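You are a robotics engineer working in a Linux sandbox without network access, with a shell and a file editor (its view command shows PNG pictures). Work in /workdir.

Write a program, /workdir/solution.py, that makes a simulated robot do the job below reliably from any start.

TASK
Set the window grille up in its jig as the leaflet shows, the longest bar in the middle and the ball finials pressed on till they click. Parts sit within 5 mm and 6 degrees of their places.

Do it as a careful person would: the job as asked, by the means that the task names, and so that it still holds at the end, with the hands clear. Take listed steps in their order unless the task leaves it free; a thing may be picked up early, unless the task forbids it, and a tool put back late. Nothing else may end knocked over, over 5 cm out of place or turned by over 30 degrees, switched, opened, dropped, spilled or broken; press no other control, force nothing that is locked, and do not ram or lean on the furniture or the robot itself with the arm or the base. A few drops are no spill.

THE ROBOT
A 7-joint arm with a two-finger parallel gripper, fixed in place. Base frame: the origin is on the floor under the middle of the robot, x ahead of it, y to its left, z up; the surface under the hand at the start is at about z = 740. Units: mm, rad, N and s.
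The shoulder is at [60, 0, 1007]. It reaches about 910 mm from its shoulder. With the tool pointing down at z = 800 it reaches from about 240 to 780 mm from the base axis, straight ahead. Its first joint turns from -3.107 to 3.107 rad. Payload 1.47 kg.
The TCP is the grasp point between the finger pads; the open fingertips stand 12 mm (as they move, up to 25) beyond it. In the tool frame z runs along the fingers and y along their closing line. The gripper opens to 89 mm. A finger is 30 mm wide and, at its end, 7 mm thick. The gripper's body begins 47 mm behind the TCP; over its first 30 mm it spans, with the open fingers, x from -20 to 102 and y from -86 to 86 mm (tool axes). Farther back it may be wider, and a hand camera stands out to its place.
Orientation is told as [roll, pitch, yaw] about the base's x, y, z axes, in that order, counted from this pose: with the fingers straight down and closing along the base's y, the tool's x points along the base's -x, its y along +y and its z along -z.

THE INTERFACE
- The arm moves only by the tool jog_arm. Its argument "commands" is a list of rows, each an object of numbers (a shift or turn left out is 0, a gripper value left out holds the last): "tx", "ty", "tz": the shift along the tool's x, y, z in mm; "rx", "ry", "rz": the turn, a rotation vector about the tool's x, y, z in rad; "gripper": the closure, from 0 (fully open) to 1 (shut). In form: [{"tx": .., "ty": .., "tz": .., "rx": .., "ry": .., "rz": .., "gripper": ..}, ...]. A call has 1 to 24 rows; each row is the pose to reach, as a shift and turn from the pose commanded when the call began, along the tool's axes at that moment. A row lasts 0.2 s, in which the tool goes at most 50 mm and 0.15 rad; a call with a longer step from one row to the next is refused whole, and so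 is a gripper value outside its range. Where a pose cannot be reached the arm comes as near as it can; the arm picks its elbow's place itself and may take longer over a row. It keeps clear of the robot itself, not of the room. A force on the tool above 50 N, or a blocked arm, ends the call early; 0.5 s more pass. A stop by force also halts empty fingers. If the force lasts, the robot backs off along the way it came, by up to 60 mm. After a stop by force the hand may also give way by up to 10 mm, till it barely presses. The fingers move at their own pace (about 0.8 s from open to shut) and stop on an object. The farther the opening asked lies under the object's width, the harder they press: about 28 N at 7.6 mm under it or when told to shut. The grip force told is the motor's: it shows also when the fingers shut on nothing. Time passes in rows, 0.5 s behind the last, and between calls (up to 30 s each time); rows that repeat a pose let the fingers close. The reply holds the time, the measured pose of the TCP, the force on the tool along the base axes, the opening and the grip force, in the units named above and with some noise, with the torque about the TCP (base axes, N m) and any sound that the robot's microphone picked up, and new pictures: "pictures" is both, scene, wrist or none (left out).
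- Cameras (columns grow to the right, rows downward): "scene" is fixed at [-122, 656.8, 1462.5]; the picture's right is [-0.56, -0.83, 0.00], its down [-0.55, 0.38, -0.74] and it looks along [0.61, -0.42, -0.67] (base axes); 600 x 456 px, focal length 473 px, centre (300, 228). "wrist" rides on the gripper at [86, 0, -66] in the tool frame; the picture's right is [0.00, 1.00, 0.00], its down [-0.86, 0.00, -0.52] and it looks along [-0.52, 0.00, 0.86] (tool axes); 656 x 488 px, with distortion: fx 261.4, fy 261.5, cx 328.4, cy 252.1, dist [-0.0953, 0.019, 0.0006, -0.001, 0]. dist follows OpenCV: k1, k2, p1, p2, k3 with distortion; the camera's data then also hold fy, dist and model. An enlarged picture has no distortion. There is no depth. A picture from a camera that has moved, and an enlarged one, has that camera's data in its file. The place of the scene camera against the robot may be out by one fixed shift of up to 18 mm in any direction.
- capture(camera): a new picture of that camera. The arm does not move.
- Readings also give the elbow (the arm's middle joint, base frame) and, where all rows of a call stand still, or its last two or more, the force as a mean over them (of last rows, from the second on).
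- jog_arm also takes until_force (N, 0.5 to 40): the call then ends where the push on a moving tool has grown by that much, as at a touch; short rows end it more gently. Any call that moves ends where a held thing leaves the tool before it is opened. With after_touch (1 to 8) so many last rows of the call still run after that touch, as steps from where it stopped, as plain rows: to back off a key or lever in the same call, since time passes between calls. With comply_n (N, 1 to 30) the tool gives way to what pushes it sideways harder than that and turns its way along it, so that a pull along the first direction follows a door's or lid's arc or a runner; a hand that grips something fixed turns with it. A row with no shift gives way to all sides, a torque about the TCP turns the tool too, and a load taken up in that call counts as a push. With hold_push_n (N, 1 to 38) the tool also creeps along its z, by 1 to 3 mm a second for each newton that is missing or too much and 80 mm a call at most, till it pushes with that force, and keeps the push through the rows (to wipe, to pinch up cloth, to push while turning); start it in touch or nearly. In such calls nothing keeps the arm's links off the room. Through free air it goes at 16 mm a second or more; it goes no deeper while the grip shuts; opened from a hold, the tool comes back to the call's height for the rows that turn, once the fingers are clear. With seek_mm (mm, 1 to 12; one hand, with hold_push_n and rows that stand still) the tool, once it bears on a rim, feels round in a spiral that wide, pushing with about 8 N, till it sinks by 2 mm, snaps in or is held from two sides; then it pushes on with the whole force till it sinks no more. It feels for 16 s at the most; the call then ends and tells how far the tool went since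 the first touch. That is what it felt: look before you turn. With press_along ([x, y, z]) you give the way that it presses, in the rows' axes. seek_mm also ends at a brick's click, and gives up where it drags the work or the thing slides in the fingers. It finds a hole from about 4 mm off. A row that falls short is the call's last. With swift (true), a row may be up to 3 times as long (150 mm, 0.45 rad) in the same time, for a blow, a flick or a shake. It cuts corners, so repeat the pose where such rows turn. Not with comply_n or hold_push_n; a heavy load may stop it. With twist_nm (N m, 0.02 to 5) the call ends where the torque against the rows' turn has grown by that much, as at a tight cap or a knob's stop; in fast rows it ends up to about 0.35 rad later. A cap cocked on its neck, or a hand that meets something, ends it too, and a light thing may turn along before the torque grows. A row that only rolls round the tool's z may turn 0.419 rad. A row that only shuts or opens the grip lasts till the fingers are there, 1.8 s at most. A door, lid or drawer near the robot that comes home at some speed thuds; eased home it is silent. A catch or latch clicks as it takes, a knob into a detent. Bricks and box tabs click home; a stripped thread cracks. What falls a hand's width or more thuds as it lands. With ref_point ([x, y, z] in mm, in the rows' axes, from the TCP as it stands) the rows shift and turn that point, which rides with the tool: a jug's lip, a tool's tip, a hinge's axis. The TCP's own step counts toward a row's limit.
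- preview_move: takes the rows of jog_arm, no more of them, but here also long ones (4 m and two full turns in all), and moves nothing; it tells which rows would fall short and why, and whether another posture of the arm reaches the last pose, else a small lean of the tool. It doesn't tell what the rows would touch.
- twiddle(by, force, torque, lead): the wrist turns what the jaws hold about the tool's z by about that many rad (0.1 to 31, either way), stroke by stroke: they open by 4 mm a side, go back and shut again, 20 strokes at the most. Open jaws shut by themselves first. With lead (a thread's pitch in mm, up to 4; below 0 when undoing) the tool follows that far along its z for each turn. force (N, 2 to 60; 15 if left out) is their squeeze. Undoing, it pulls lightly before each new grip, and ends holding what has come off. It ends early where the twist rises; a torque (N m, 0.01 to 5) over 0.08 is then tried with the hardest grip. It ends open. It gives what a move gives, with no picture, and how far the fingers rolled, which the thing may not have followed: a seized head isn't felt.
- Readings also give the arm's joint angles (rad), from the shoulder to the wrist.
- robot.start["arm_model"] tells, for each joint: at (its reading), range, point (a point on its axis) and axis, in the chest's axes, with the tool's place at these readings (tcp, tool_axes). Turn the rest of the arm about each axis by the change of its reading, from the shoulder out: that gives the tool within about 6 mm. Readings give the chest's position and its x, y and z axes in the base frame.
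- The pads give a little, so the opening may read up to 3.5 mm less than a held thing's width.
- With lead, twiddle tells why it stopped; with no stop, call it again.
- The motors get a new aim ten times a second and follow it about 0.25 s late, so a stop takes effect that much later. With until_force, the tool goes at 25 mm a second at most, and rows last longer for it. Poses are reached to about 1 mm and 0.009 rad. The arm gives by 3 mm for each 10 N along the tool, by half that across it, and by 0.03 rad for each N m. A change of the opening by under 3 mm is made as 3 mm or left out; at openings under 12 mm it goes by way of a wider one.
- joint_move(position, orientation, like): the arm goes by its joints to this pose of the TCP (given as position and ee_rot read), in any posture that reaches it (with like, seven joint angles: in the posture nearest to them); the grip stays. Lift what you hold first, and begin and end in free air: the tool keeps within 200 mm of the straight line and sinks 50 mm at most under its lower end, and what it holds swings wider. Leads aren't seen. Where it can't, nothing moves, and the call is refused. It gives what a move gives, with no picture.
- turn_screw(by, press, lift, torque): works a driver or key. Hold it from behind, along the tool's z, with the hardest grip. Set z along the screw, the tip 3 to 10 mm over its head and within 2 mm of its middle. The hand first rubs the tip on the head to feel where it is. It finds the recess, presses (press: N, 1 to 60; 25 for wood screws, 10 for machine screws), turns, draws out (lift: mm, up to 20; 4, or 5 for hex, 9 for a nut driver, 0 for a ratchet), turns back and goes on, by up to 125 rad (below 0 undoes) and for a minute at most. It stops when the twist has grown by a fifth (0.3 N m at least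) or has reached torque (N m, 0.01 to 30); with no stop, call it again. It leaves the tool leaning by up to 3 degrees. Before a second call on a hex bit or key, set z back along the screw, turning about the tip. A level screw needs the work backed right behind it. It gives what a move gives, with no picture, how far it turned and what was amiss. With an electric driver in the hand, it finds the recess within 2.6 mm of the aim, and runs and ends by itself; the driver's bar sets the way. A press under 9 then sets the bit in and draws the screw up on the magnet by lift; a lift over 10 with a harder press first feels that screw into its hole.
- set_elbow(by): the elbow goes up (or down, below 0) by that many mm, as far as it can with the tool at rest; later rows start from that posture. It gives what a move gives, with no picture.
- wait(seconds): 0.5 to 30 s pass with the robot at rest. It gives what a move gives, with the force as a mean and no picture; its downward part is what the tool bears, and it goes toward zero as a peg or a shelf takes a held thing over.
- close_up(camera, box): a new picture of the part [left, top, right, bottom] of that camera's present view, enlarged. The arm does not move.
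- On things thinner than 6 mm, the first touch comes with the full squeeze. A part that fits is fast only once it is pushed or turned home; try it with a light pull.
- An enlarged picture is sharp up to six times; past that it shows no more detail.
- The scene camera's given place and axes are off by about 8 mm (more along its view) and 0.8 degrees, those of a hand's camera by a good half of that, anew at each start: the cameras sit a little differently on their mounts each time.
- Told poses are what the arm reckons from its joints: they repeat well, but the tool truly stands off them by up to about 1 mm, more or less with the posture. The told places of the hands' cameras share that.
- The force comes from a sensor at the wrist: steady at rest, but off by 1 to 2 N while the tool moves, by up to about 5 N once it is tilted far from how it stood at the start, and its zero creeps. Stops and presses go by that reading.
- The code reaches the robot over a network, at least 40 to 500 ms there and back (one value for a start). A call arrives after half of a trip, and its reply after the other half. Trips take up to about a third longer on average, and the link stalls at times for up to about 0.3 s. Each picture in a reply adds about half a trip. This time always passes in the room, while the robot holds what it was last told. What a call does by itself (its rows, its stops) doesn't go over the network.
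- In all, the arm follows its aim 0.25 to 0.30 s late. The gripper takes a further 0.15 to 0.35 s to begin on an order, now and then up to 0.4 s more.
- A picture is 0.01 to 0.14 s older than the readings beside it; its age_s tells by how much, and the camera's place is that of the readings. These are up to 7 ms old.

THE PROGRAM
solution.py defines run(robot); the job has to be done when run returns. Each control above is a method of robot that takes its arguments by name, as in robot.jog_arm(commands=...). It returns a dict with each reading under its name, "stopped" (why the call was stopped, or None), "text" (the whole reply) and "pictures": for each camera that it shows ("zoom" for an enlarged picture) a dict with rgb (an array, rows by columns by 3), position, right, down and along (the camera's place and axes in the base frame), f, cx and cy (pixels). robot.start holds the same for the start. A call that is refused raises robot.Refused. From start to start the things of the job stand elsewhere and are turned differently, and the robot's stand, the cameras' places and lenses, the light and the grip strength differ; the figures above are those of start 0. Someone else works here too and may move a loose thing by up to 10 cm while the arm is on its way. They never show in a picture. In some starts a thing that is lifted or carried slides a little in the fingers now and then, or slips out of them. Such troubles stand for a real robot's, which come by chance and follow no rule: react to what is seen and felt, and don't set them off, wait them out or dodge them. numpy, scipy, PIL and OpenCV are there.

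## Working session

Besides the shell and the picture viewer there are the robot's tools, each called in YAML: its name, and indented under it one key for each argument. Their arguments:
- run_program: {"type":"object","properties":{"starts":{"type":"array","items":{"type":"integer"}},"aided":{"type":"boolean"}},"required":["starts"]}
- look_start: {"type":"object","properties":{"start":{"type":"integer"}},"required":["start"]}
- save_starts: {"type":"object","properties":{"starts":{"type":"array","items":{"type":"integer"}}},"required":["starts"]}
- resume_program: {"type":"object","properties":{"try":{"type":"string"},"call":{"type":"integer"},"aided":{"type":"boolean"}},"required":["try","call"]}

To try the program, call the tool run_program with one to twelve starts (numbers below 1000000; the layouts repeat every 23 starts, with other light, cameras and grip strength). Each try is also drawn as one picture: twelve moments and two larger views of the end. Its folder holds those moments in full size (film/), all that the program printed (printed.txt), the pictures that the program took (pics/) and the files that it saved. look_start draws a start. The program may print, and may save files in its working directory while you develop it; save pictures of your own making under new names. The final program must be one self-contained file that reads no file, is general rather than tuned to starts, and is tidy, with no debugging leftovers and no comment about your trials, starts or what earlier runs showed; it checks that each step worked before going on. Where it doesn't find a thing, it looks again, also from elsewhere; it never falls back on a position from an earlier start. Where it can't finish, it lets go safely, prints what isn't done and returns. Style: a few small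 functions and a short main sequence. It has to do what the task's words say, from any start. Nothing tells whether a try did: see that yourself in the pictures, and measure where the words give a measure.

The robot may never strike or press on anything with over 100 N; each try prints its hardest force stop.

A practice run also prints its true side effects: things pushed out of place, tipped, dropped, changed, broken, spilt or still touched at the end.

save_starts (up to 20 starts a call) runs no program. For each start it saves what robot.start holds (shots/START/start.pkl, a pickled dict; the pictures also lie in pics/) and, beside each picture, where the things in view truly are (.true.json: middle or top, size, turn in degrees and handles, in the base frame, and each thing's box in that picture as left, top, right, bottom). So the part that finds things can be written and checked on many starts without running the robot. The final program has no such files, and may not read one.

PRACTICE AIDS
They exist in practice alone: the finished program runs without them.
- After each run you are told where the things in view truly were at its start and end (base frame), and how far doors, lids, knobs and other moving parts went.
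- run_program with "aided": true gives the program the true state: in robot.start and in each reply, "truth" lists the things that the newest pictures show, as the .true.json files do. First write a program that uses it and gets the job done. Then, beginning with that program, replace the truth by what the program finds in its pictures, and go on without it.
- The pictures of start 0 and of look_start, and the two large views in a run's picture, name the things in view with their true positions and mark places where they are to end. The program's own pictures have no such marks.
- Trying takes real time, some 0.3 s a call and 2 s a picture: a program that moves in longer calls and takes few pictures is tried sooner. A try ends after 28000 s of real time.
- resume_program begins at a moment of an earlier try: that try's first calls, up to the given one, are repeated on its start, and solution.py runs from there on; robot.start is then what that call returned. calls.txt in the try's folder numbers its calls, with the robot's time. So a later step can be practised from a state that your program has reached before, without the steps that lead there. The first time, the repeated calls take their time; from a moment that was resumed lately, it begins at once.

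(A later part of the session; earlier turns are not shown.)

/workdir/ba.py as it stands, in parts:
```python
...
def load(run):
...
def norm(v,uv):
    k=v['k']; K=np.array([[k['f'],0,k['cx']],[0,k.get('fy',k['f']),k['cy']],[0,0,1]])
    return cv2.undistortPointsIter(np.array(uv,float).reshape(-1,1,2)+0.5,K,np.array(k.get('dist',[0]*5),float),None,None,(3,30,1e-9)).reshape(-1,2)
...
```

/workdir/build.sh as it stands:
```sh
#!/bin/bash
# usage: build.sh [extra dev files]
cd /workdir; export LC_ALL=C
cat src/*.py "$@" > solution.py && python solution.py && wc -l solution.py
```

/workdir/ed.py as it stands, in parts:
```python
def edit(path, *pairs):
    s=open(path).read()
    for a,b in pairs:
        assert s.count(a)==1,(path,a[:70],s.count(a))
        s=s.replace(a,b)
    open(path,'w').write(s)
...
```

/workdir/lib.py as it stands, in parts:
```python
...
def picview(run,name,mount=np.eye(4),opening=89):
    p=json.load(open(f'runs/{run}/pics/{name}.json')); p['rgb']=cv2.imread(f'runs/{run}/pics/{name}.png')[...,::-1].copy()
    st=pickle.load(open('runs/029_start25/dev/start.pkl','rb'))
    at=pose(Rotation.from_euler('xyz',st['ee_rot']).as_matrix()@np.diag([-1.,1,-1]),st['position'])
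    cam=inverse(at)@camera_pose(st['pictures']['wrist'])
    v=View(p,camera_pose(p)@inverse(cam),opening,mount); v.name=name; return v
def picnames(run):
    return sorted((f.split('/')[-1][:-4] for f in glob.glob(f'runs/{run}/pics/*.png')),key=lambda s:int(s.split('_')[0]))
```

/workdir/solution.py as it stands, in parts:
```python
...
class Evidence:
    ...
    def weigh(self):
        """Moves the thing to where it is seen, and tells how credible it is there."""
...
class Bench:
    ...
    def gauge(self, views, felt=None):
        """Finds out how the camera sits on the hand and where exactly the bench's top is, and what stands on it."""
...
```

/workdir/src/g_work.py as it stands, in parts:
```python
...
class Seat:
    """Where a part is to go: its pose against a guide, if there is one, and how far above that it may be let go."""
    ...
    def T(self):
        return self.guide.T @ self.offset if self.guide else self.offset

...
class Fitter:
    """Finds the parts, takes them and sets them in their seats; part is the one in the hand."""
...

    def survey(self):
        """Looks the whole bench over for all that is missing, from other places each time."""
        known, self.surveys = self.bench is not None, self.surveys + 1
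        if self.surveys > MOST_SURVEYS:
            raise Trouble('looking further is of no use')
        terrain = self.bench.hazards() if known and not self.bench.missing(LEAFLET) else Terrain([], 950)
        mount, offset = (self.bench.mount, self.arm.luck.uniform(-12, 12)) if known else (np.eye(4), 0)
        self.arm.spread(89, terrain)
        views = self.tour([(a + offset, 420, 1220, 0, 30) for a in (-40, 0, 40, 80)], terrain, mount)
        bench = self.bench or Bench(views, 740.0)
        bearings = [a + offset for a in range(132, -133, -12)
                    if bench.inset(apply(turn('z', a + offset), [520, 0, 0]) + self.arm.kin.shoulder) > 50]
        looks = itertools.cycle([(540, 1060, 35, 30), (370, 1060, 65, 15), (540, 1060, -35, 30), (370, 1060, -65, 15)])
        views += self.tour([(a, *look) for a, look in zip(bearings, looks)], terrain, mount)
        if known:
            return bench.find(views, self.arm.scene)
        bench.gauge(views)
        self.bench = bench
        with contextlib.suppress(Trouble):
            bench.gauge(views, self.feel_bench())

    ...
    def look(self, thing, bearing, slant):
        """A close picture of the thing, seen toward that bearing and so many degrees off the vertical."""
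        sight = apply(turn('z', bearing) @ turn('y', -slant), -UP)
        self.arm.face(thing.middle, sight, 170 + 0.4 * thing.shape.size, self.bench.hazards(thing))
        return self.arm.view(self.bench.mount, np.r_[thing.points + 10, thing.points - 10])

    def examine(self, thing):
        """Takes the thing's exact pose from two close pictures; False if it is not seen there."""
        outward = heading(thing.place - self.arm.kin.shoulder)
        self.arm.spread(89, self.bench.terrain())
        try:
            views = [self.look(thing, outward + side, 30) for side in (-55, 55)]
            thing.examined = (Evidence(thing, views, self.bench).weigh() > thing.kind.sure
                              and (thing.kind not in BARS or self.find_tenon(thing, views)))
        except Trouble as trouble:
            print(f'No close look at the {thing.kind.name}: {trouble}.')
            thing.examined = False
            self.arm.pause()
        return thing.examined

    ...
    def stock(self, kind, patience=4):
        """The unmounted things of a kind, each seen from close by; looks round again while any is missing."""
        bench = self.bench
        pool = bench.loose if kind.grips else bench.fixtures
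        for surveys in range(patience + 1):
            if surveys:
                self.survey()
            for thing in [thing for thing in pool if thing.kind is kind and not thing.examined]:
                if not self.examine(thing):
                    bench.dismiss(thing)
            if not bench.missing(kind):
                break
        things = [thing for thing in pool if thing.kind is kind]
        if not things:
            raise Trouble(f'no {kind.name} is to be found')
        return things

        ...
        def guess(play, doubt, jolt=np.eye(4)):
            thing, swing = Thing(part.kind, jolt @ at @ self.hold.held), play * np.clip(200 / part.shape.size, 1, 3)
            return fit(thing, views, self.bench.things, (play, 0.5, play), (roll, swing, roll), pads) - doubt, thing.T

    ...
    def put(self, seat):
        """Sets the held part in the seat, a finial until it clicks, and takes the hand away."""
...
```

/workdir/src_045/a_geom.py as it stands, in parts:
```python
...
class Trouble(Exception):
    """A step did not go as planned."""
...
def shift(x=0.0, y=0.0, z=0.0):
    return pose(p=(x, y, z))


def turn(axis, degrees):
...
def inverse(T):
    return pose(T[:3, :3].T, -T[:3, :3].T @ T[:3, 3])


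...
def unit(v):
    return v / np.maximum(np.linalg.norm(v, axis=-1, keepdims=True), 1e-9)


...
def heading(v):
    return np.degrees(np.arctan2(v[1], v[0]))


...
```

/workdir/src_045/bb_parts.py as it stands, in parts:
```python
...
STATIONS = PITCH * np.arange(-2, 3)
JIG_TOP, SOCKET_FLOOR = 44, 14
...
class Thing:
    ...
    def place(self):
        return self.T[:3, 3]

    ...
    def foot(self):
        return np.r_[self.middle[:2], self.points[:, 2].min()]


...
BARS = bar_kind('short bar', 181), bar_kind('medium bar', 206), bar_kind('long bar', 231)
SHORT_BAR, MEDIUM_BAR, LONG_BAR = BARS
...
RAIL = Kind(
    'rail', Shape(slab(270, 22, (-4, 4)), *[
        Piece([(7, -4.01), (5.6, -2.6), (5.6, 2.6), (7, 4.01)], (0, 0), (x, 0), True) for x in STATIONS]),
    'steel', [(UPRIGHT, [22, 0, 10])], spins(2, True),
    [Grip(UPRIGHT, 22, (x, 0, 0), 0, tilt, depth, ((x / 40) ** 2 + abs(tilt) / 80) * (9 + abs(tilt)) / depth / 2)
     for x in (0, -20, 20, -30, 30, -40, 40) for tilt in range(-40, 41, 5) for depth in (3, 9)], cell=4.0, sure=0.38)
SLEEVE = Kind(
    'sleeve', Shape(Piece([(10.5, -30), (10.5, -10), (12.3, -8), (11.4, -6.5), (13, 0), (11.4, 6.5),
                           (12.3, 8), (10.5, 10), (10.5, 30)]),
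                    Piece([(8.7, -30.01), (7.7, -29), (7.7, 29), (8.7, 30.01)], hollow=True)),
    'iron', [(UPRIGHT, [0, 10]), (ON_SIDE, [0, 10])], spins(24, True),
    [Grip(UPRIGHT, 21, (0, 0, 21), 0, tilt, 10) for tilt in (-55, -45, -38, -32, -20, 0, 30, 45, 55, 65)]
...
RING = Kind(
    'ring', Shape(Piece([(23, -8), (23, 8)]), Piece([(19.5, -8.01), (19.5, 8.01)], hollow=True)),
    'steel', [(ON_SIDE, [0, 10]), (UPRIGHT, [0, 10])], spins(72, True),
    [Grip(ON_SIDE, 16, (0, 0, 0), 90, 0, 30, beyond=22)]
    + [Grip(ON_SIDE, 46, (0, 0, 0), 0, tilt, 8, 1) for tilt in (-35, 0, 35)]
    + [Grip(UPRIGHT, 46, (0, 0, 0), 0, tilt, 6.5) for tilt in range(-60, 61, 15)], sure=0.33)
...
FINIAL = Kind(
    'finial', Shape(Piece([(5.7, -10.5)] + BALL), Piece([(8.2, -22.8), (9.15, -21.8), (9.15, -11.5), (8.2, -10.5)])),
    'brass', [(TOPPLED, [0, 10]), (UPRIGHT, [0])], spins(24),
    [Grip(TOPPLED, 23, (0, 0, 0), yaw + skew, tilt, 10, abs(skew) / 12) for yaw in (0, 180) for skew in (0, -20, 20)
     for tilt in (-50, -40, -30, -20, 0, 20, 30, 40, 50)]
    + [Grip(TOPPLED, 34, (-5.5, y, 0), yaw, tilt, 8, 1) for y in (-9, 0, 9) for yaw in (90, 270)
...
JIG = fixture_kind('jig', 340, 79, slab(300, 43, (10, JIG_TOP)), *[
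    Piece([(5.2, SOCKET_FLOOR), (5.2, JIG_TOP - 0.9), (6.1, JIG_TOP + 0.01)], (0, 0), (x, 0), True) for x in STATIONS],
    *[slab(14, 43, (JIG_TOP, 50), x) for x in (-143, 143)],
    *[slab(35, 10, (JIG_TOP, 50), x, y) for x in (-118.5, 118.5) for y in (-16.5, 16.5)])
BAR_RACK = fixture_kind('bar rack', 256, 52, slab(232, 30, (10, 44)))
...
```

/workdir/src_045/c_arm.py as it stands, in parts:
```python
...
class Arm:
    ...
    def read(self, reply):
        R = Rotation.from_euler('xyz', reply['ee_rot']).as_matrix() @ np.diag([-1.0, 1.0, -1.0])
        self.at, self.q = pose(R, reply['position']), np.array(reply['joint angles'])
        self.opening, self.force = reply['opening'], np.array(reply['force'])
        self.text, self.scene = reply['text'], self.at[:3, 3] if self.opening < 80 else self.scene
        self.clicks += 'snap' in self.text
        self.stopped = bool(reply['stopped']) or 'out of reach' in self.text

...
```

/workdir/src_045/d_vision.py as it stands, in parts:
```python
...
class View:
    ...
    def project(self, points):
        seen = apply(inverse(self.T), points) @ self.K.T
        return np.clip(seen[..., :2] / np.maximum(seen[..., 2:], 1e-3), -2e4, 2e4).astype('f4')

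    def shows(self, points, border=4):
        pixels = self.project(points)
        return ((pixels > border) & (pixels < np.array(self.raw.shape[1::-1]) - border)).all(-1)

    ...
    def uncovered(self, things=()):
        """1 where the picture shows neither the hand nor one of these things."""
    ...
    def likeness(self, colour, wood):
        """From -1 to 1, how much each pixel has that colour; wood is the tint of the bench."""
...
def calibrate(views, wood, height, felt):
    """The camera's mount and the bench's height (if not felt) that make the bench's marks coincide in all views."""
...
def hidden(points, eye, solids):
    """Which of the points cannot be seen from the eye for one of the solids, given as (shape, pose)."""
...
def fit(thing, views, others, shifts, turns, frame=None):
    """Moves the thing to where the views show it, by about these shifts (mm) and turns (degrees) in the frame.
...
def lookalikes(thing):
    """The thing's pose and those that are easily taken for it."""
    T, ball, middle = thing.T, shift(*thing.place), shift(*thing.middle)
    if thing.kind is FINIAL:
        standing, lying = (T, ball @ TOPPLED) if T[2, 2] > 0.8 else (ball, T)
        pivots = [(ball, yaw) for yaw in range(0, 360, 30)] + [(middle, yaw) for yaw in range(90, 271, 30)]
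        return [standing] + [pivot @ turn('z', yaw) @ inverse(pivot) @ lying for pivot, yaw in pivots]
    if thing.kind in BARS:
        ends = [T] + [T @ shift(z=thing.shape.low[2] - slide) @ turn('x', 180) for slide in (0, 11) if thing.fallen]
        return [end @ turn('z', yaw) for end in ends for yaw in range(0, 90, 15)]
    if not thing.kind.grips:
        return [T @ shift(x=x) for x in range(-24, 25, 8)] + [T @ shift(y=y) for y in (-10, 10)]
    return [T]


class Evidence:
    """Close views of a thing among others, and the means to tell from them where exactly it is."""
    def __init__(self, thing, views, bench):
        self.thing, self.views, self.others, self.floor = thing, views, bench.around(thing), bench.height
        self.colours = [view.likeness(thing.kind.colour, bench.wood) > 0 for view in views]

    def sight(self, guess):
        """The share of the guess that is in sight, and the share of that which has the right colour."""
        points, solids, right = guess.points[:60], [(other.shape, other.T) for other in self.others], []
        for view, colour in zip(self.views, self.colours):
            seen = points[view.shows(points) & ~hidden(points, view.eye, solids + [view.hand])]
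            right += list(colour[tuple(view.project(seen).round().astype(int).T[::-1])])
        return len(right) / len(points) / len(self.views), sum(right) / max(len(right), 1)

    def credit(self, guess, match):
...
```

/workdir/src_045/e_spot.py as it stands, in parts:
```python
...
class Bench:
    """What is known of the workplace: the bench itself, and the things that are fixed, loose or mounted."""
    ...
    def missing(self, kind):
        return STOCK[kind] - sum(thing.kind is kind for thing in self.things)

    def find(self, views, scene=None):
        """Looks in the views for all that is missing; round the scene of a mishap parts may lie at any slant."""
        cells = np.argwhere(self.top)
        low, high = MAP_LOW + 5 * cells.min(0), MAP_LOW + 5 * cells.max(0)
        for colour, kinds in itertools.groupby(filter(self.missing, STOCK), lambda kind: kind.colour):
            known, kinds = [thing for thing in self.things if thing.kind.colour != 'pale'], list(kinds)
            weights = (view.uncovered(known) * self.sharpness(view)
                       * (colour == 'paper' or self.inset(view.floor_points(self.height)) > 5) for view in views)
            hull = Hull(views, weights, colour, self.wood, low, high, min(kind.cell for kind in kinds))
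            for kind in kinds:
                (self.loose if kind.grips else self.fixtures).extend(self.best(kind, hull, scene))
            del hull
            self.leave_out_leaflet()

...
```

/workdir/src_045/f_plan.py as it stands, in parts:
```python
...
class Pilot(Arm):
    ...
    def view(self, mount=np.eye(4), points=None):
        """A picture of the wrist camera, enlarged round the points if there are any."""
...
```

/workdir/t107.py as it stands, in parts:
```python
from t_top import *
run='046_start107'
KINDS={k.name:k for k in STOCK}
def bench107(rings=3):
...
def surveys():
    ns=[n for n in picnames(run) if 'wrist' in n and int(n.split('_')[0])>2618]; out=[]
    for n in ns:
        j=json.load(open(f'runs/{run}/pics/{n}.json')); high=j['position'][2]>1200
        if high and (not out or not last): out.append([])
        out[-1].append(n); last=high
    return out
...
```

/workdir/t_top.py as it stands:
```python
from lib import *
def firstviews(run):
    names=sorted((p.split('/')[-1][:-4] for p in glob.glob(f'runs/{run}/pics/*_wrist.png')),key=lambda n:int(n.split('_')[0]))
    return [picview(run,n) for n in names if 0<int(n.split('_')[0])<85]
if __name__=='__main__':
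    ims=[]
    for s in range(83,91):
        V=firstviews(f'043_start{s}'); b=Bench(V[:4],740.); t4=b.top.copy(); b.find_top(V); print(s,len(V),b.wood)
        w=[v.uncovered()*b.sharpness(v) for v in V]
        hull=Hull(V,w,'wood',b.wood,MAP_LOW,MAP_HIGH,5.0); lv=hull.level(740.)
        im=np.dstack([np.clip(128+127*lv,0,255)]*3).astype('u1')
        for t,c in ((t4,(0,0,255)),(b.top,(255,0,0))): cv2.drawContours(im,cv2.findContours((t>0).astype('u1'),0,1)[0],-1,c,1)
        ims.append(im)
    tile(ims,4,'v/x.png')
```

```bash
cd /workdir && export OMP_NUM_THREADS=1 && cat ed.py && python - <<'EOF'
from ed import *
edit(E,('''    def find(self, views, scene=None):
        """Looks in the views for all that is missing; round the scene of a mishap parts may lie at any slant."""
''','''    def find(self, views, scene=None, screens=()):
        """Looks in the views for all that is missing.

        Round the scene of a mishap parts may lie at any slant, and the kinds of fixture in screens may half hide them.
        """
'''),
('''            known, kinds = [thing for thing in self.things if thing.kind.colour != 'pale'], list(kinds)
''','''            kinds = list(kinds)
            known = [thing for thing in self.things if thing.kind.colour != 'pale' or thing.kind in screens]
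'''))
edit(G,('''    def survey(self):
        """Looks the whole bench over for all that is missing, from other places each time."""''',
'''    def survey(self, screens=()):
        """Looks the whole bench over for all that is missing, also behind the screens, from other places each time."""'''),
('bench.find(views, self.arm.scene)','bench.find(views, self.arm.scene, screens)'),
('''            if surveys:
                self.survey()
''','''            if surveys:
                self.survey(() if surveys % 2 else (JIG, BAR_RACK))
'''))
edit(D,('''        self.colours = [view.likeness(thing.kind.colour, bench.wood) > 0 for view in views]
''','''        alike = [other for other in self.others if {other.kind.colour, thing.kind.colour} <= {'steel', 'iron'}]
        self.colours = [view.likeness(thing.kind.colour, bench.wood) * view.uncovered(alike) for view in views]
'''),
('''        """The share of the guess that is in sight, and the share of that which has the right colour."""
        points, solids, right = guess.points[:60], [(other.shape, other.T) for other in self.others], []
''','''        """The share of the guess that is in sight, and how much has the right colour with nothing alike behind it."""
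        points, solids, votes = guess.points[:60], [(other.shape, other.T) for other in self.others], []
'''),
('''            right += list(colour[tuple(view.project(seen).round().astype(int).T[::-1])])
        return len(right) / len(points) / len(self.views), sum(right) / max(len(right), 1)
''','''            votes += list(np.sign(colour[tuple(view.project(seen).round().astype(int).T[::-1])]))
        right, wrong = votes.count(1), votes.count(-1)
        return len(votes) / len(points) / len(self.views), (right + 0.5) / (right + wrong + 1)
'''))
EOF
python t107.py | tail -3
cat > t_sits.py <<'EOF'
from t_top import *
JIGS={'046_start107':(510,0,90),'046_start108':(610,-150,90),'046_start111':(467,325.5,135),'046_start113':(510,-150,90),'046_start114':(467,325,135),'045_start103':(502,290,135),'045_start105':(510,-150,90),'045_start106':(460,-50,90),'045_start104':(537,255,135),'045_start100':(431,361,135)}
def old(ev,guess,b):
    points,solids,right=guess.points[:60],[(o.shape,o.T) for o in ev.others],[]
    for v in ev.views:
        c=v.likeness(guess.kind.colour,b.wood)>0; seen=points[v.shows(points)&~hidden(points,v.eye,solids+[v.hand])]; right+=list(c[tuple(v.project(seen).round().astype(int).T[::-1])])
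    return sum(right)/max(len(right),1)
for run,(x,y,yaw) in JIGS.items():
    V=firstviews(run); b=Bench(V[:4],740.); b.mount,_=calibrate(V,b.wood,740.,740.); J=shift(x,y,740)@turn('z',yaw)
    parts=[Thing(RAIL,J@shift(z=z)) for z in (48,116,170)]
    bars=[Thing(kind,J@shift(STATIONS[k],0,SOCKET_FLOOR-kind.shape.low[2])) for k,kind in enumerate((SHORT_BAR,MEDIUM_BAR,LONG_BAR,MEDIUM_BAR,SHORT_BAR))]
    parts+=bars+[Thing(SLEEVE,J@shift(STATIONS[k],0,82)) for k in (0,2,4)]+[Thing(RING,J@shift(s,0,143)@turn('x',90)) for s in STATIONS[:4]+29]+[Thing(FINIAL,t.T@shift(z=12)) for t in bars]
    out=[]
    for n in picnames(run):
        if 'zoom' not in n: continue
        j=json.load(open(f'runs/{run}/pics/{n}.json'))
        for t in parts:
            d=t.middle-j['position']; r=np.linalg.norm(d)
            if t not in b.mounted and abs(r-170-.4*t.shape.size)<5 and abs(np.degrees(np.arccos(-d[2]/r))-50)<1.5 and abs((heading(d)-yaw+90-20+180)%360-180)<2:
                v=[picview(run,n,b.mount)]; m=fit(t,v,b.things,(1.5,1.5,2.5),(1,1,1)); ev=Evidence(t,v,b); out.append(f'{t.kind.name[:3]} {old(ev,t,b):.2f}>{ev.sight(t)[1]:.2f}'.replace('0.','.')); b.mounted.append(t)
    print(run,len(out),' '.join(out),flush=True)
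EOF
time python t_sits.py
```

```text
def edit(path, *pairs):
    s=open(path).read()
    for a,b in pairs:
        assert s.count(a)==1,(path,a[:70],s.count(a))
        s=s.replace(a,b)
    open(path,'w').write(s)
def between(path,a,b):
    s=open(path).read(); i=s.index(a); return s[i:s.index(b,i)] if b else s[i:]
G,P,E,D,A,B,S,H=['src/'+n+'.py' for n in 'g_work f_plan e_spot d_vision c_arm bb_parts b_shapes h_main'.split()]
(2837, 2843) 0.07823539319450769 [503.9   87.49 882.71] [0.99 0.   0.14] (0.9666666666666667, 0.075)
(2865, 2871) 0.027369633164719295 [503.84  87.79 882.73] [ 0.99 -0.    0.14] (0.95, 0.02631578947368421)
(2953, 2959) 0.26884503574588764 [511.55  86.87 854.18] [0.92 0.06 0.38] (0.425, 0.5)
046_start107 0 
046_start108 0 
046_start111 0 
046_start113 0 
046_start114 0 
045_start103 0 
045_start105 0 
045_start106 0 
045_start104 0 
045_start100 0 
real	0m22.462s
user	0m24.995s
sys	0m1.496s
```

```bash
cd /workdir && export OMP_NUM_THREADS=1 && grep -n "def face" -A22 src/f_plan.py && python - <<'EOF'
from lib import *
for n,P in ((1163,[510,29,883]),(1121,[510,-29,883]),(1084,[510,0,856])):
    j=json.load(open(f'runs/046_start107/pics/{n}_zoom.json')); d=np.array(P)-j['position']; r=np.linalg.norm(d); print(n,r,np.degrees(np.arccos(-d[2]/r)),heading(d),RING.shape.size,RAIL.shape.size)
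EOF
```

```text
171:    def face(self, point, sight, distance, terrain):
172-        """Brings the camera to look at a point from about that far and as nearly along sight as it can, if it can."""
173-        poses = np.array([hand(yaw, tilt) for yaw in range(0, 360, 15) for tilt in range(-45, 61, 15)] * 4)
174-        cameras, extra = poses @ self.camera, np.repeat([0, 50, 120, 220], len(poses) // 4)
175-        sights = cameras[:, :3, :3] @ unit(np.array([0, -0.15, 1]))
176-        poses[:, :3, 3] = point - sights * (distance + extra[:, None]) - cameras[:, :3, 3]
177-        lines = point - sights[:, None] * np.linspace(45, distance, 25)[:, None]
178-        blind = (terrain.depths(lines)[..., 1] > 0).any(1)
179-        wishes = 6 * np.linalg.norm(sights - unit(sight), axis=1) + extra / 80 + 2.5 * blind
180-        points = np.r_[self.points[::2], self.points[::6] + [0, 0, 20]]
181-        for batch in np.array_split(wishes.argsort(), 6):
182-            postures, costs = self.rate(poses[batch], [points], terrain)
183-            k = np.argmin(costs + wishes[batch])
184-            if np.isfinite(costs[k]):
185-                return self.go(poses[batch[k]], postures[k], terrain)
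186-
187-    def view(self, mount=np.eye(4), points=None):
188-        """A picture of the wrist camera, enlarged round the points if there are any."""
189-        self.pause()
190-        if points is None:
191-            return View(self.call('capture', camera='wrist')['pictures']['wrist'], self.at, self.opening, mount)
192-        seen = apply(inverse(self.at @ self.camera @ mount), points)
193-        seen = np.c_[np.clip(seen[:, :2] / seen[:, 2:].clip(1), -1.4, 1.4), np.ones(len(seen))]
1163 216.9568159795861 56.76766754634404 33.28726110143925 66.97755834459623 271.01291482141585
1121 216.39547130196604 56.765250169411175 33.46179869582637 66.97755834459623 271.01291482141585
1084 279.69526274143436 37.73397893951806 30.16006083808709 66.97755834459623 271.01291482141585
```

```bash
cd /workdir && export OMP_NUM_THREADS=1 && python - <<'EOF'
s=open('t_sits.py').read()
a=s.index("            if t not in b.mounted and abs(r-170"); e=s.index("\n",a)
s=s[:a]+"            sight=unit(np.array(j['along'])-.15*np.array(j['down']))\n            if t not in b.mounted and min(np.linalg.norm(d-sight*(170+.4*t.shape.size+e)) for e in (0,50,120))<6:"+s[e:]
open('t_sits.py','w').write(s)
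EOF
python - <<'EOF'
from lib import *
j=json.load(open('runs/046_start107/pics/1163_zoom.json')); sight=unit(np.array(j['along'])-.15*np.array(j['down'])); print(j['position']+sight*(170+.4*67))
EOF
sed -n 193,200p src/f_plan.py; time python t_sits.py
```

```text
[509.32 -30.28 882.33]
        seen = np.c_[np.clip(seen[:, :2] / seen[:, 2:].clip(1), -1.4, 1.4), np.ones(len(seen))]
        still, distortion = np.zeros(3), np.array(self.wrist['dist'])
        pixels = cv2.projectPoints(seen, still, still, lens(self.wrist), distortion)[0][:, 0]
        size = np.array(self.wrist['rgb'].shape[1::-1])
        half = size / 2 * np.clip(((np.ptp(pixels, axis=0) + 40) / size).max(), 0.17, 0.8)
        middle = np.clip((pixels.min(0) + pixels.max(0)) / 2, half, size - half)
        box = np.r_[middle - half, middle + half].round().astype(int).tolist()
        return View(self.call('close_up', camera='wrist', box=box)['pictures']['zoom'], self.at, self.opening, mount)
046_start107 14 rai .93>.93 sho .75>.72 sho .77>.73 med .92>.91 med .96>.95 lon .85>.82 sle .76>.66 sle .84>.82 sle .89>.80 rai .98>.99 rin .68>.57 rin .66>.54 rin .84>.72 rin .66>.07
046_start108 20 rai .95>.94 sho .85>.83 sho .80>.80 med .96>.95 med .95>.95 lon .82>.81 sle .86>.85 sle .91>.84 sle .84>.77 rai .91>.89 rin .69>.59 rin .64>.56 rin .65>.58 rin .65>.60 rai 1.00>.98 fin .79>.79 fin .81>.81 fin .83>.82 fin .81>.81 fin .84>.84
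046_start111 20 rai .95>.94 sho .83>.80 sho .78>.78 med .96>.95 med .98>.97 lon .84>.82 sle .98>.95 sle .91>.85 sle .89>.82 rai 1.00>.99 rin .72>.62 rin .72>.61 rin .71>.61 rin .67>.57 rai .98>.97 fin .83>.82 fin .88>.88 fin .85>.84 fin .85>.84 fin .86>.86
046_start113 20 rai .95>.94 sho .74>.70 sho .78>.76 med .87>.86 med .93>.91 lon .84>.82 sle .80>.75 sle .84>.77 sle .89>.84 rai 1.00>.99 rin .68>.58 rin .67>.55 rin .66>.52 rin 1.00>.50 rai .98>.97 fin .84>.84 fin .87>.86 fin .86>.86 fin .87>.86 fin .88>.88
046_start114 20 rai .93>.93 sho .83>.80 sho .80>.80 med .95>.93 med .91>.89 lon .79>.76 sle .89>.82 sle .91>.88 sle .86>.80 rai .98>.99 rin .69>.59 rin .71>.61 rin .70>.60 rin .68>.56 rai .98>.97 fin .81>.81 fin .86>.86 fin .81>.81 fin .86>.86 fin .86>.86
045_start103 20 rai .95>.94 sho .87>.85 sho .85>.83 med .96>.95 med .96>.95 lon .79>.76 sle .98>.95 sle .96>.91 sle .91>.85 rai 1.00>.99 rin .73>.64 rin .69>.59 rin .69>.58 rin .69>.59 rai 1.00>.98 fin .80>.79 fin .78>.78 fin .83>.82 fin .85>.84 fin .88>.88
045_start105 19 rai .95>.94 sho .79>.76 sho .82>.80 med .96>.95 med .96>.95 lon .83>.82 sle .98>.98 sle .98>.94 sle .93>.88 rai 1.00>.99 rin 1.00>.50 rin .71>.61 rin .71>.61 rin .69>.59 rai 1.00>.97 fin .81>.81 fin .80>.79 fin .78>.78 fin .78>.78
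045_start106 20 rai .93>.93 sho .81>.78 sho .77>.73 med .98>.97 med .94>.93 lon .85>.82 sle .91>.88 sle .80>.76 sle .85>.77 rai .96>.96 rin .70>.56 rin .86>.74 rin .84>.72 rin .84>.74 rai .98>.91 fin .85>.84 fin .83>.82 fin .88>.87 fin .86>.86 fin .86>.86
045_start104 20 rai .95>.94 sho .81>.79 sho .74>.74 med .96>.95 med .98>.97 lon .83>.80 sle .93>.88 sle .87>.78 sle .93>.88 rai 1.00>.99 rin .70>.60 rin .71>.61 rin .67>.55 rin .68>.56 rai 1.00>.98 fin .83>.83 fin .83>.83 fin .88>.88 fin .87>.86 fin .90>.89
045_start100 20 rai .95>.94 sho .79>.77 sho .81>.78 med .96>.95 med .98>.97 lon .83>.80 sle .93>.89 sle .89>.82 sle .87>.82 rai .98>.96 rin .73>.63 rin .69>.59 rin .67>.57 rin .67>.54 rai .98>.97 fin .80>.79 fin .83>.82 fin .86>.86 fin .88>.88 fin .85>.84
real	0m42.173s
user	0m41.855s
sys	0m2.635s
```

```bash
cd /workdir && cat > hook107.py <<'EOF'


_take, _search, _examine, _survey = Fitter.take, Fitter.search_seat, Fitter.examine, Fitter.survey


def take(self, thing, *a):
    there = thing.kind is RING and np.linalg.norm(thing.place[:2] - [651, 282]) < 6 and not getattr(self, 'lost', 0)
    T0 = thing.T
    _take(self, thing, *a)
    print('took', thing.kind.name, T0[:3, 3].round())
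    if there:
        self.lost = 1
        self.put(Seat(RING, shift(-8, -8, 0) @ T0, drop=12))
        self.bench.loose.remove(thing)
        raise Trouble('forced loss')
    if thing.kind is RING and np.linalg.norm(T0[:2, 3] - [641, 272]) < 60:
        print('got it again')
        raise SystemError('done')


def search_seat(self, seat):
    scene = self.arm.scene
    if seat.kind is RING:
        self.arm.scene = seat.T[:3, 3]
    _search(self, seat)
    self.arm.scene = scene


def examine(self, thing):
    before = thing.place.round()
    result = _examine(self, thing)
    if thing.kind is RING or not result:
        print('examine', thing.kind.name, before, thing.place.round(), result)
    return result


def survey(self, screens=()):
    print('survey', len(screens))
    return _survey(self, screens)


Fitter.take, Fitter.search_seat, Fitter.examine, Fitter.survey = take, search_seat, examine, survey
EOF
./build.sh hook107.py
```

```text
1885 solution.py
```

run_program:
  starts: [107]
  aided: true

```text
start 107: the program crashed; ended at 3363 s after 1807 calls; force stops 0; side effects: wg ring2 is still touched; picture: runs/047_start107/film.png
truly, at the start (base frame, mm): punched rail middle [500.0, -330.0, 766.0], turned -90.0 degrees; punched rail middle [555.0, -330.0, 766.0], turned -90.0 degrees; punched rail middle [620.0, -333.0, 766.0], turned -93.0 degrees; short square bar middle [605.0, 229.0, 844.0], turned -90.0 degrees; medium square bar middle [605.0, 373.0, 857.0], turned -90.0 degrees; long square bar middle [605.0, 421.0, 869.0], turned -90.0 degrees; medium square bar middle [605.0, 325.0, 857.0], turned -90.0 degrees; short square bar middle [605.0, 277.0, 844.0], turned -90.0 degrees; knuckled sleeve middle [566.0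, 139.0, 770.0], turned 164.0 degrees; knuckled sleeve middle [539.0, 530.0, 770.0], turned -60.0 degrees; knuckled sleeve middle [335.0, 270.0, 770.0], turned 167.0 degrees; scroll ring middle [435.0, 170.0, 748.0], turned -99.0 degrees; scroll ring middle [460.0, 449.0, 763.0], turned 20.0 degrees; scroll ring middle [651.0, 282.0, 763.0], turned -125.0 degrees; scroll ring middle [343.0, 335.0, 763.0], turned 125.0 degrees; ball finial middle [432.0, 110.0, 750.0], turned -14.0 degrees
truly, at the end (base frame, mm): punched rail middle [500.0, -330.0, 766.0], turned -90.0 degrees; punched rail middle [509.0, -1.0, 856.0], turned -90.0 degrees; punched rail middle [510.0, 0.0, 788.0], turned 90.0 degrees; short square bar middle [510.0, -116.0, 845.0], turned 0.0 degrees; medium square bar middle [509.0, 58.0, 857.0], turned -180.0 degrees; long square bar middle [509.0, 0.0, 870.0], turned 0.0 degrees; medium square bar middle [509.0, -58.0, 857.0], turned 180.0 degrees; short square bar middle [509.0, 116.0, 845.0], turned 180.0 degrees; knuckled sleeve middle [509.0, 116.0, 822.0], turned 166.0 degrees; knuckled sleeve middle [510.0, 0.0, 822.0], turned -131.0 degrees; knuckled sleeve middle [509.0, -116.0, 822.0], turned 64.0 degrees; scroll ring middle [435.0, 170.0, 748.0], turned -99.0 degrees; scroll ring middle [509.0, -86.0, 883.0], turned -90.0 degrees; scroll ring middle [663.0, 290.0, 819.0], turned -125.0 degrees; scroll ring middle [509.0, -30.0, 883.0], turned -90.0 degrees; ball finial middle [432.0, 110.0, 750.0], turned -14.0 degrees
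ook long bar [605. 420. 984.]
took sleeve [335. 269. 771.]
took sleeve [538. 530. 770.]
took sleeve [566. 139. 770.]
took rail [ 555. -331.  766.]
took ring [460. 448. 764.]
took ring [343. 334. 764.]
took ring [651. 281. 762.]
Trying again: forced loss.
examine ring [510.  28. 883.] [503.  30. 879.] True
examine ring [510.  28. 883.] [503.  41. 877.] True
examine ring [434. 169. 749.] [434. 169. 748.] True
Trying again: the ring could not be taken where it lay.
examine ring [434. 169. 748.] [434. 169. 748.] True
Trying again: the ring could not be taken where it lay.
examine ring [434. 169. 748.] [434. 169. 748.] True
examine ring [503.  41. 877.] [503.  38. 875.] True
Trying again: the ring could not be taken where it lay.
examine ring [434. 169. 748.] [434. 169. 748.] True
examine ring [503.  38. 875.] [503.  37. 874.] True
Trying again: the ring could not be taken where it lay.
examine ring [434. 169. 748.] [434. 170. 748.] True
examine ring [503.  37. 874.] [504.  36. 873.] True
Trying again: the ring could not be taken where it lay.
examine ring [434. 170. 748.] [434. 169. 748.] True
examine ring [504.  36. 873.] [504.  36. 873.] True
Trying again: the ring could not be taken where it lay.
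examine ring [434. 169. 748.] [434. 169. 748.] True
examine ring [504.  36. 873.] [504.  37. 874.] True
Trying again: the ring could not be taken where it lay.
examine ring [434. 169. 748.] [434. 169. 749.] True
examine ring [504.  37. 874.] [503.  37. 875.] True
Trying again: there is no free way for the arm.
examine ring [434. 169. 749.] [434. 169. 748.] True
examine ring [503.  37. 875.] [504.  36. 873.] True
Trying again: the ring could not be taken where it lay.
examine ring [434. 169. 748.] [434. 169. 748.] True
examine ring [464.  36. 873.] [460.  39. 873.] False
survey 0
examine ring [661. 289. 763.] [662. 290. 764.] True
took ring [662. 290. 764.]
got it again
Traceback (most recent call last):
  File "solution.py", line 1838, in run
    build(fitter)
    ~~~~~^^^^^^^^
  File "solution.py", line 1829, in build
    fitter.install(seat)
    ~~~~~~~~~~~~~~^^^^^^
  File "solution.py", line 1801, in install
    self.take(thing, *way)
    ~~~~~~~~~^^^^^^^^^^^^^
  File "solution.py", line 1861, in take
    raise SystemError('done')
SystemError: done
```

```bash
cd /workdir && export OMP_NUM_THREADS=1 && cp solution_045.py solution.py && cat > t047.py <<'EOF'
from t107 import *
run='047_start107'
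b,seats=bench107(2)
def aimed(run,P,size,tol):
    out=[]
    for n in picnames(run):
        if 'zoom' not in n: continue
        j=json.load(open(f'runs/{run}/pics/{n}.json')); sight=unit(np.array(j['along'])-.15*np.array(j['down'])); d=np.array(P)-j['position']
        if min(np.linalg.norm(d-sight*(170+.4*size+e)) for e in (0,50,120))<tol: out.append(n)
    return out
if __name__=='__main__':
    ns=aimed(run,[506,33,878],67,14); print(ns); ims=[]
    for pair in (ns[0:2],ns[2:3],ns[3:5]):
        t=Thing(RING,seats[2]); b.loose.append(t); V=[picview(run,n,b.mount) for n in pair]; ev=Evidence(t,V,b)
        if not ims: print(ev.weigh()); T=t.T
        t.T=T; print(pair,t.place,t.T[:3,2],ev.sight(t)); b.loose.remove(t)
        for v,c in zip(V,ev.colours):
            im=v.raw.copy(); m=np.dstack([np.uint8(128+127*np.sign(c))]*3)
            for p in v.project(t.points[:60]): cv2.circle(im,tuple(int(x) for x in p),3,(255,0,0),-1); cv2.circle(m,tuple(int(x) for x in p),3,(255,0,0),-1)
            ims.append(cv2.resize(np.vstack([im,m]),(320,480)))
    cv2.imwrite('v/x.png',np.hstack(ims)[...,::-1])
EOF
time python t047.py
```

```text
['1115_zoom', '1119_zoom', '1123_zoom', '1131_zoom', '1137_zoom', '1142_zoom', '1146_zoom', '1287_zoom', '1291_zoom', '1342_zoom', '1346_zoom', '1397_zoom', '1401_zoom', '1521_zoom', '1525_zoom', '1575_zoom', '1579_zoom', '1630_zoom', '1634_zoom', '1742_zoom', '1746_zoom']
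0.4884586038938975
['1115_zoom', '1119_zoom'] [502.87  29.51 879.9 ] [ 0.98 -0.    0.18] (0.9333333333333333, 0.5)
['1123_zoom'] [502.87  29.51 879.9 ] [ 0.98 -0.    0.18] (0.9666666666666667, 0.01282051282051282)
['1131_zoom', '1137_zoom'] [502.87  29.51 879.9 ] [ 0.98 -0.    0.18] (0.9333333333333333, 0.017241379310344827)
real	0m4.525s
user	0m4.158s
sys	0m0.179s
```

View /workdir/v/x.png

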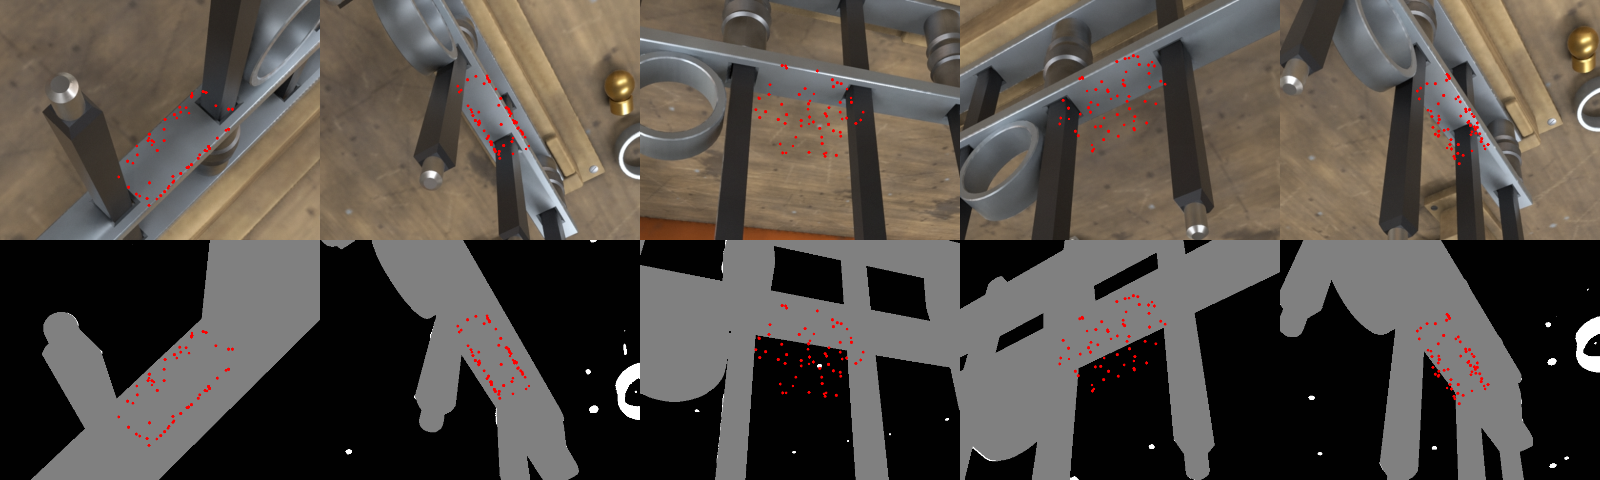

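```bash
cd /workdir && export OMP_NUM_THREADS=1 && python - <<'EOF'
from ed import *
edit(G,('''        """Takes the thing's exact pose from two close pictures; False if it is not seen there."""
''','''        """Takes the thing's exact pose from two close pictures, three on the grille; False if it is not seen there."""
'''),
('''            views = [self.look(thing, outward + side, 30) for side in (-55, 55)]
''','''            views = [self.look(thing, outward + side, 30) for side in (-55, 55)]
            if thing.foot[2] > self.bench.height + JIG_TOP:
                views.append(self.look(thing, outward + 10, 50))
'''))
EOF
cat > t047b.py <<'EOF'
from t107 import *
for run,k,ns in (('047_start107',2,(1115,1119,1123)),('047_start107',2,(1142,1146,1123)),('047_start107',2,(1521,1525,1123)),('046_start107',3,(2837,2843,2846)),('046_start107',3,(2953,2959,2962)),('046_start107',3,(3133,3139,3142))):
    b,seats=bench107(k); t=Thing(RING,seats[k]); b.loose.append(t); ev=Evidence(t,[picview(run,f'{n}_zoom',b.mount) for n in ns],b)
    print('empty',ns,[round(float(ev.weigh()),2) for _ in range(2)],t.place.round())
b,seats=bench107(2); t=Thing(RING,seats[2]); b.loose.append(t)
for ns in ((2837,2843,2618),(2896,2618,2846)):
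    t.T=seats[2]; ev=Evidence(t,[picview('046_start107',f'{n}_zoom',b.mount) for n in ns],b); print('real ring in seat',ns,round(float(ev.weigh()),2),t.place.round(),ev.sight(t))
mount,wood,top,things=pickle.load(open('b107.pkl','rb'))
b.mounted=[]; b.loose=[Thing(KINDS[n],T) for n,T in things if KINDS[n].grips]; t=[x for x in b.loose if x.kind is RING and x.place[0]>640][0]; T0=t.T
for ns in ((251,256),(595,605)):
  for d,a in (((0,0,0),0),((-12,-1,4),35),((-12,-1,4),-35),((-12,-1,4),-55)):
    t.T=shift(*T0[:3,3]+d)@turn('z',a)@shift(*-T0[:3,3])@T0; ev=Evidence(t,[picview('046_start107',f'{n}_zoom',b.mount) for n in ns],b); print('by rack',ns,d,a,round(float(ev.weigh()),2),t.place.round())
EOF
time python t047b.py
```

```text
empty (1115, 1119, 1123) [0.01, 0.06] [505.  26. 880.]
empty (1142, 1146, 1123) [0.01, 0.06] [505.  26. 880.]
empty (1521, 1525, 1123) [0.0, 0.01] [499.  27. 882.]
empty (2837, 2843, 2846) [0.01, 0.01] [504.  84. 882.]
empty (2953, 2959, 2962) [0.01, 0.01] [504.  84. 883.]
empty (3133, 3139, 3142) [0.01, 0.01] [504.  84. 882.]
real ring in seat (2837, 2843, 2618) 0.54 [510.  28. 883.] (0.811111111111111, 0.8661971830985915)
real ring in seat (2896, 2618, 2846) 0.57 [510.  28. 883.] (0.75, 0.6647058823529411)
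by rack (251, 256) (0, 0, 0) 0 0.53 [651. 281. 762.]
by rack (251, 256) (-12, -1, 4) 35 0.33 [637. 294. 763.]
by rack (251, 256) (-12, -1, 4) -35 0.53 [651. 281. 762.]
by rack (251, 256) (-12, -1, 4) -55 0.2 [644. 288. 770.]
by rack (595, 605) (0, 0, 0) 0 0.52 [651. 281. 762.]
by rack (595, 605) (-12, -1, 4) 35 0.29 [640. 287. 774.]
by rack (595, 605) (-12, -1, 4) -35 0.53 [651. 281. 762.]
by rack (595, 605) (-12, -1, 4) -55 0.22 [650. 285. 757.]
real	1m24.048s
user	1m23.310s
sys	0m0.229s
```

```bash
cd /workdir && export OMP_NUM_THREADS=1 && python - <<'EOF'
from ed import *
edit(D,('''    if thing.kind in BARS:
        ends = [T] + [''','''    if thing.kind is RING and abs(T[2, 2]) < 0.5 and not thing.examined:
        return [shift(*off) @ middle @ turn('z', yaw) @ inverse(middle) @ T for yaw in (0, -40, 40)
                for off in ((0, 0), (9, 0), (-9, 0), (0, 9), (0, -9))]
    if thing.kind in BARS:
        ends = [T] + ['''.replace(' and not thing.examined','')))
s=open('t047b.py').read()
s=s.replace("for ns in ((251,256),(595,605)):","for ns in ((251,256),):").replace("(((0,0,0),0),((-12,-1,4),35),((-12,-1,4),-35),((-12,-1,4),-55))","(((0,0,0),0),((-12,-1,4),35),((-12,-1,4),-55),((-6,8,0),50),((-14,-5,3),25))")
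s=s.replace("('047_start107',2,(1142,1146,1123)),('047_start107',2,(1521,1525,1123)),","").replace(",('046_start107',3,(3133,3139,3142))","").replace("for _ in range(2)","for _ in range(1)")
open('t047b.py','w').write(s)
EOF
time python t047b.py
```

```text
empty (1115, 1119, 1123) [0.01] [502.  17. 884.]
empty (2837, 2843, 2846) [0.03] [504.  97. 883.]
empty (2953, 2959, 2962) [0.01] [510.  85. 881.]
real ring in seat (2837, 2843, 2618) 0.54 [510.  28. 883.] (0.811111111111111, 0.8661971830985915)
real ring in seat (2896, 2618, 2846) 0.57 [510.  28. 883.] (0.75, 0.6647058823529411)
by rack (251, 256) (0, 0, 0) 0 0.53 [651. 281. 762.]
by rack (251, 256) (-12, -1, 4) 35 0.53 [651. 281. 762.]
by rack (251, 256) (-12, -1, 4) -55 0.53 [651. 281. 762.]
by rack (251, 256) (-6, 8, 0) 50 0.53 [651. 281. 762.]
by rack (251, 256) (-14, -5, 3) 25 0.53 [651. 281. 762.]
real	0m55.148s
user	0m54.863s
sys	0m0.171s
```

```bash
cd /workdir && export OMP_NUM_THREADS=1 && cat > t112.py <<'EOF'
from t_top import *
def aimed(run,P,size,tol):
    out=[]
    for n in picnames(run):
        if 'zoom' not in n: continue
        j=json.load(open(f'runs/{run}/pics/{n}.json')); sight=unit(np.array(j['along'])-.15*np.array(j['down'])); d=np.array(P)-j['position']
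        if min(np.linalg.norm(d-sight*(170+.4*size+e)) for e in (0,50,120,220))<tol: out.append(n)
    return out
for run in ('046_start112','046_start108'):
    V=firstviews(run); b=Bench(V[:4],740.); b.gauge(V,740.)
    for t in [t for t in b.loose if t.kind is RING]:
        ns=aimed(run,t.middle,67,8)[:2]; p=t.place.round()
        if len(ns)==2: print(run,p,round(float(Evidence(t,[picview(run,n,b.mount) for n in ns],b).weigh()),2),t.place.round(),round((heading(t.T[:3,2])+90)%180))
        else: print(run,p,'no pictures')
EOF
time python t112.py; ./build.sh; awk 'length>120' solution.py | wc -l; python -m py_compile solution.py; diff solution_045.py solution.py
```

```text
046_start112 [240. 246. 763.] 0.65 [240. 246. 763.] 56
046_start112 [227. 298. 763.] 0.66 [227. 298. 764.] 10
046_start112 [184. 541. 763.] 0.62 [185. 542. 763.] 47
046_start112 [205. 526. 764.] 0.61 [205. 527. 764.] 109
046_start108 [594. 314. 763.] 0.66 [594. 315. 763.] 65
046_start108 [399.  56. 763.] 0.78 [399.  57. 762.] 141
046_start108 [725.  28. 764.] 0.69 [726.  29. 763.] 166
046_start108 [501. 119. 776.] 0.64 [501. 119. 777.] 56
1848 solution.py
0
762a763,765
>     if thing.kind is RING and abs(T[2, 2]) < 0.5:
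>         return [shift(*off) @ middle @ turn('z', yaw) @ inverse(middle) @ T for yaw in (0, -40, 40)
>                 for off in ((0, 0), (9, 0), (-9, 0), (0, 9), (0, -9))]
776c779,780
<         self.colours = [view.likeness(thing.kind.colour, bench.wood) > 0 for view in views]
---
>         alike = [other for other in self.others if {other.kind.colour, thing.kind.colour} <= {'steel', 'iron'}]
>         self.colours = [view.likeness(thing.kind.colour, bench.wood) * view.uncovered(alike) for view in views]
779,780c783,784
<         """The share of the guess that is in sight, and the share of that which has the right colour."""
<         points, solids, right = guess.points[:60], [(other.shape, other.T) for other in self.others], []
---
>         """The share of the guess that is in sight, and how much has the right colour with nothing alike behind it."""
>         points, solids, votes = guess.points[:60], [(other.shape, other.T) for other in self.others], []
783,784c787,789
<             right += list(colour[tuple(view.project(seen).round().astype(int).T[::-1])])
<         return len(right) / len(points) / len(self.views), sum(right) / max(len(right), 1)
---
>             votes += list(np.sign(colour[tuple(view.project(seen).round().astype(int).T[::-1])]))
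>         right, wrong = votes.count(1), votes.count(-1)
>         return len(votes) / len(points) / len(self.views), (right + 0.5) / (right + wrong + 1)
1038,1039c1043,1047
<     def find(self, views, scene=None):
<         """Looks in the views for all that is missing; round the scene of a mishap parts may lie at any slant."""
---
>     def find(self, views, scene=None, screens=()):
>         """Looks in the views for all that is missing.
> 
>         Round the scene of a mishap parts may lie at any slant, and the kinds of fixture in screens may half hide them.
>         """
1043c1051,1052
<             known, kinds = [thing for thing in self.things if thing.kind.colour != 'pale'], list(kinds)
---
>             kinds = list(kinds)
>             known = [thing for thing in self.things if thing.kind.colour != 'pale' or thing.kind in screens]
1332,1333c1341,1342
<     def survey(self):
<         """Looks the whole bench over for all that is missing, from other places each time."""
---
>     def survey(self, screens=()):
>         """Looks the whole bench over for all that is missing, also behind the screens, from other places each time."""
1347c1356
<             return bench.find(views, self.arm.scene)
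---
>             return bench.find(views, self.arm.scene, screens)
1382c1391
<         """Takes the thing's exact pose from two close pictures; False if it is not seen there."""
---
>         """Takes the thing's exact pose from two close pictures, three on the grille; False if it is not seen there."""
1386a1396,1397
>             if thing.foot[2] > self.bench.height + JIG_TOP:
>                 views.append(self.look(thing, outward + 10, 50))
1412c1423
<                 self.survey()
---
>                 self.survey(() if surveys % 2 else (JIG, BAR_RACK))
real	1m16.487s
user	1m18.192s
sys	0m1.013s
```

```bash
cd /workdir && cp solution.py solution_048.py && cp -r src src_048 && md5sum solution.py && tail -5 solution.py && rm -rf runs/045*/pics
```

```text
eb81c9dd1fa761e67ad20f4ad416b8eb  solution.py
    except Trouble as trouble:
        mounted = [thing.kind for thing in fitter.bench.mounted] if fitter.bench else []
        left = [f'{count - mounted.count(kind)} x {kind.name}' for kind, count in STOCK.items()
                if kind.grips and mounted.count(kind) < count]
        print(f'Stopped, as {trouble}. Not mounted: {", ".join(left)}.')
```

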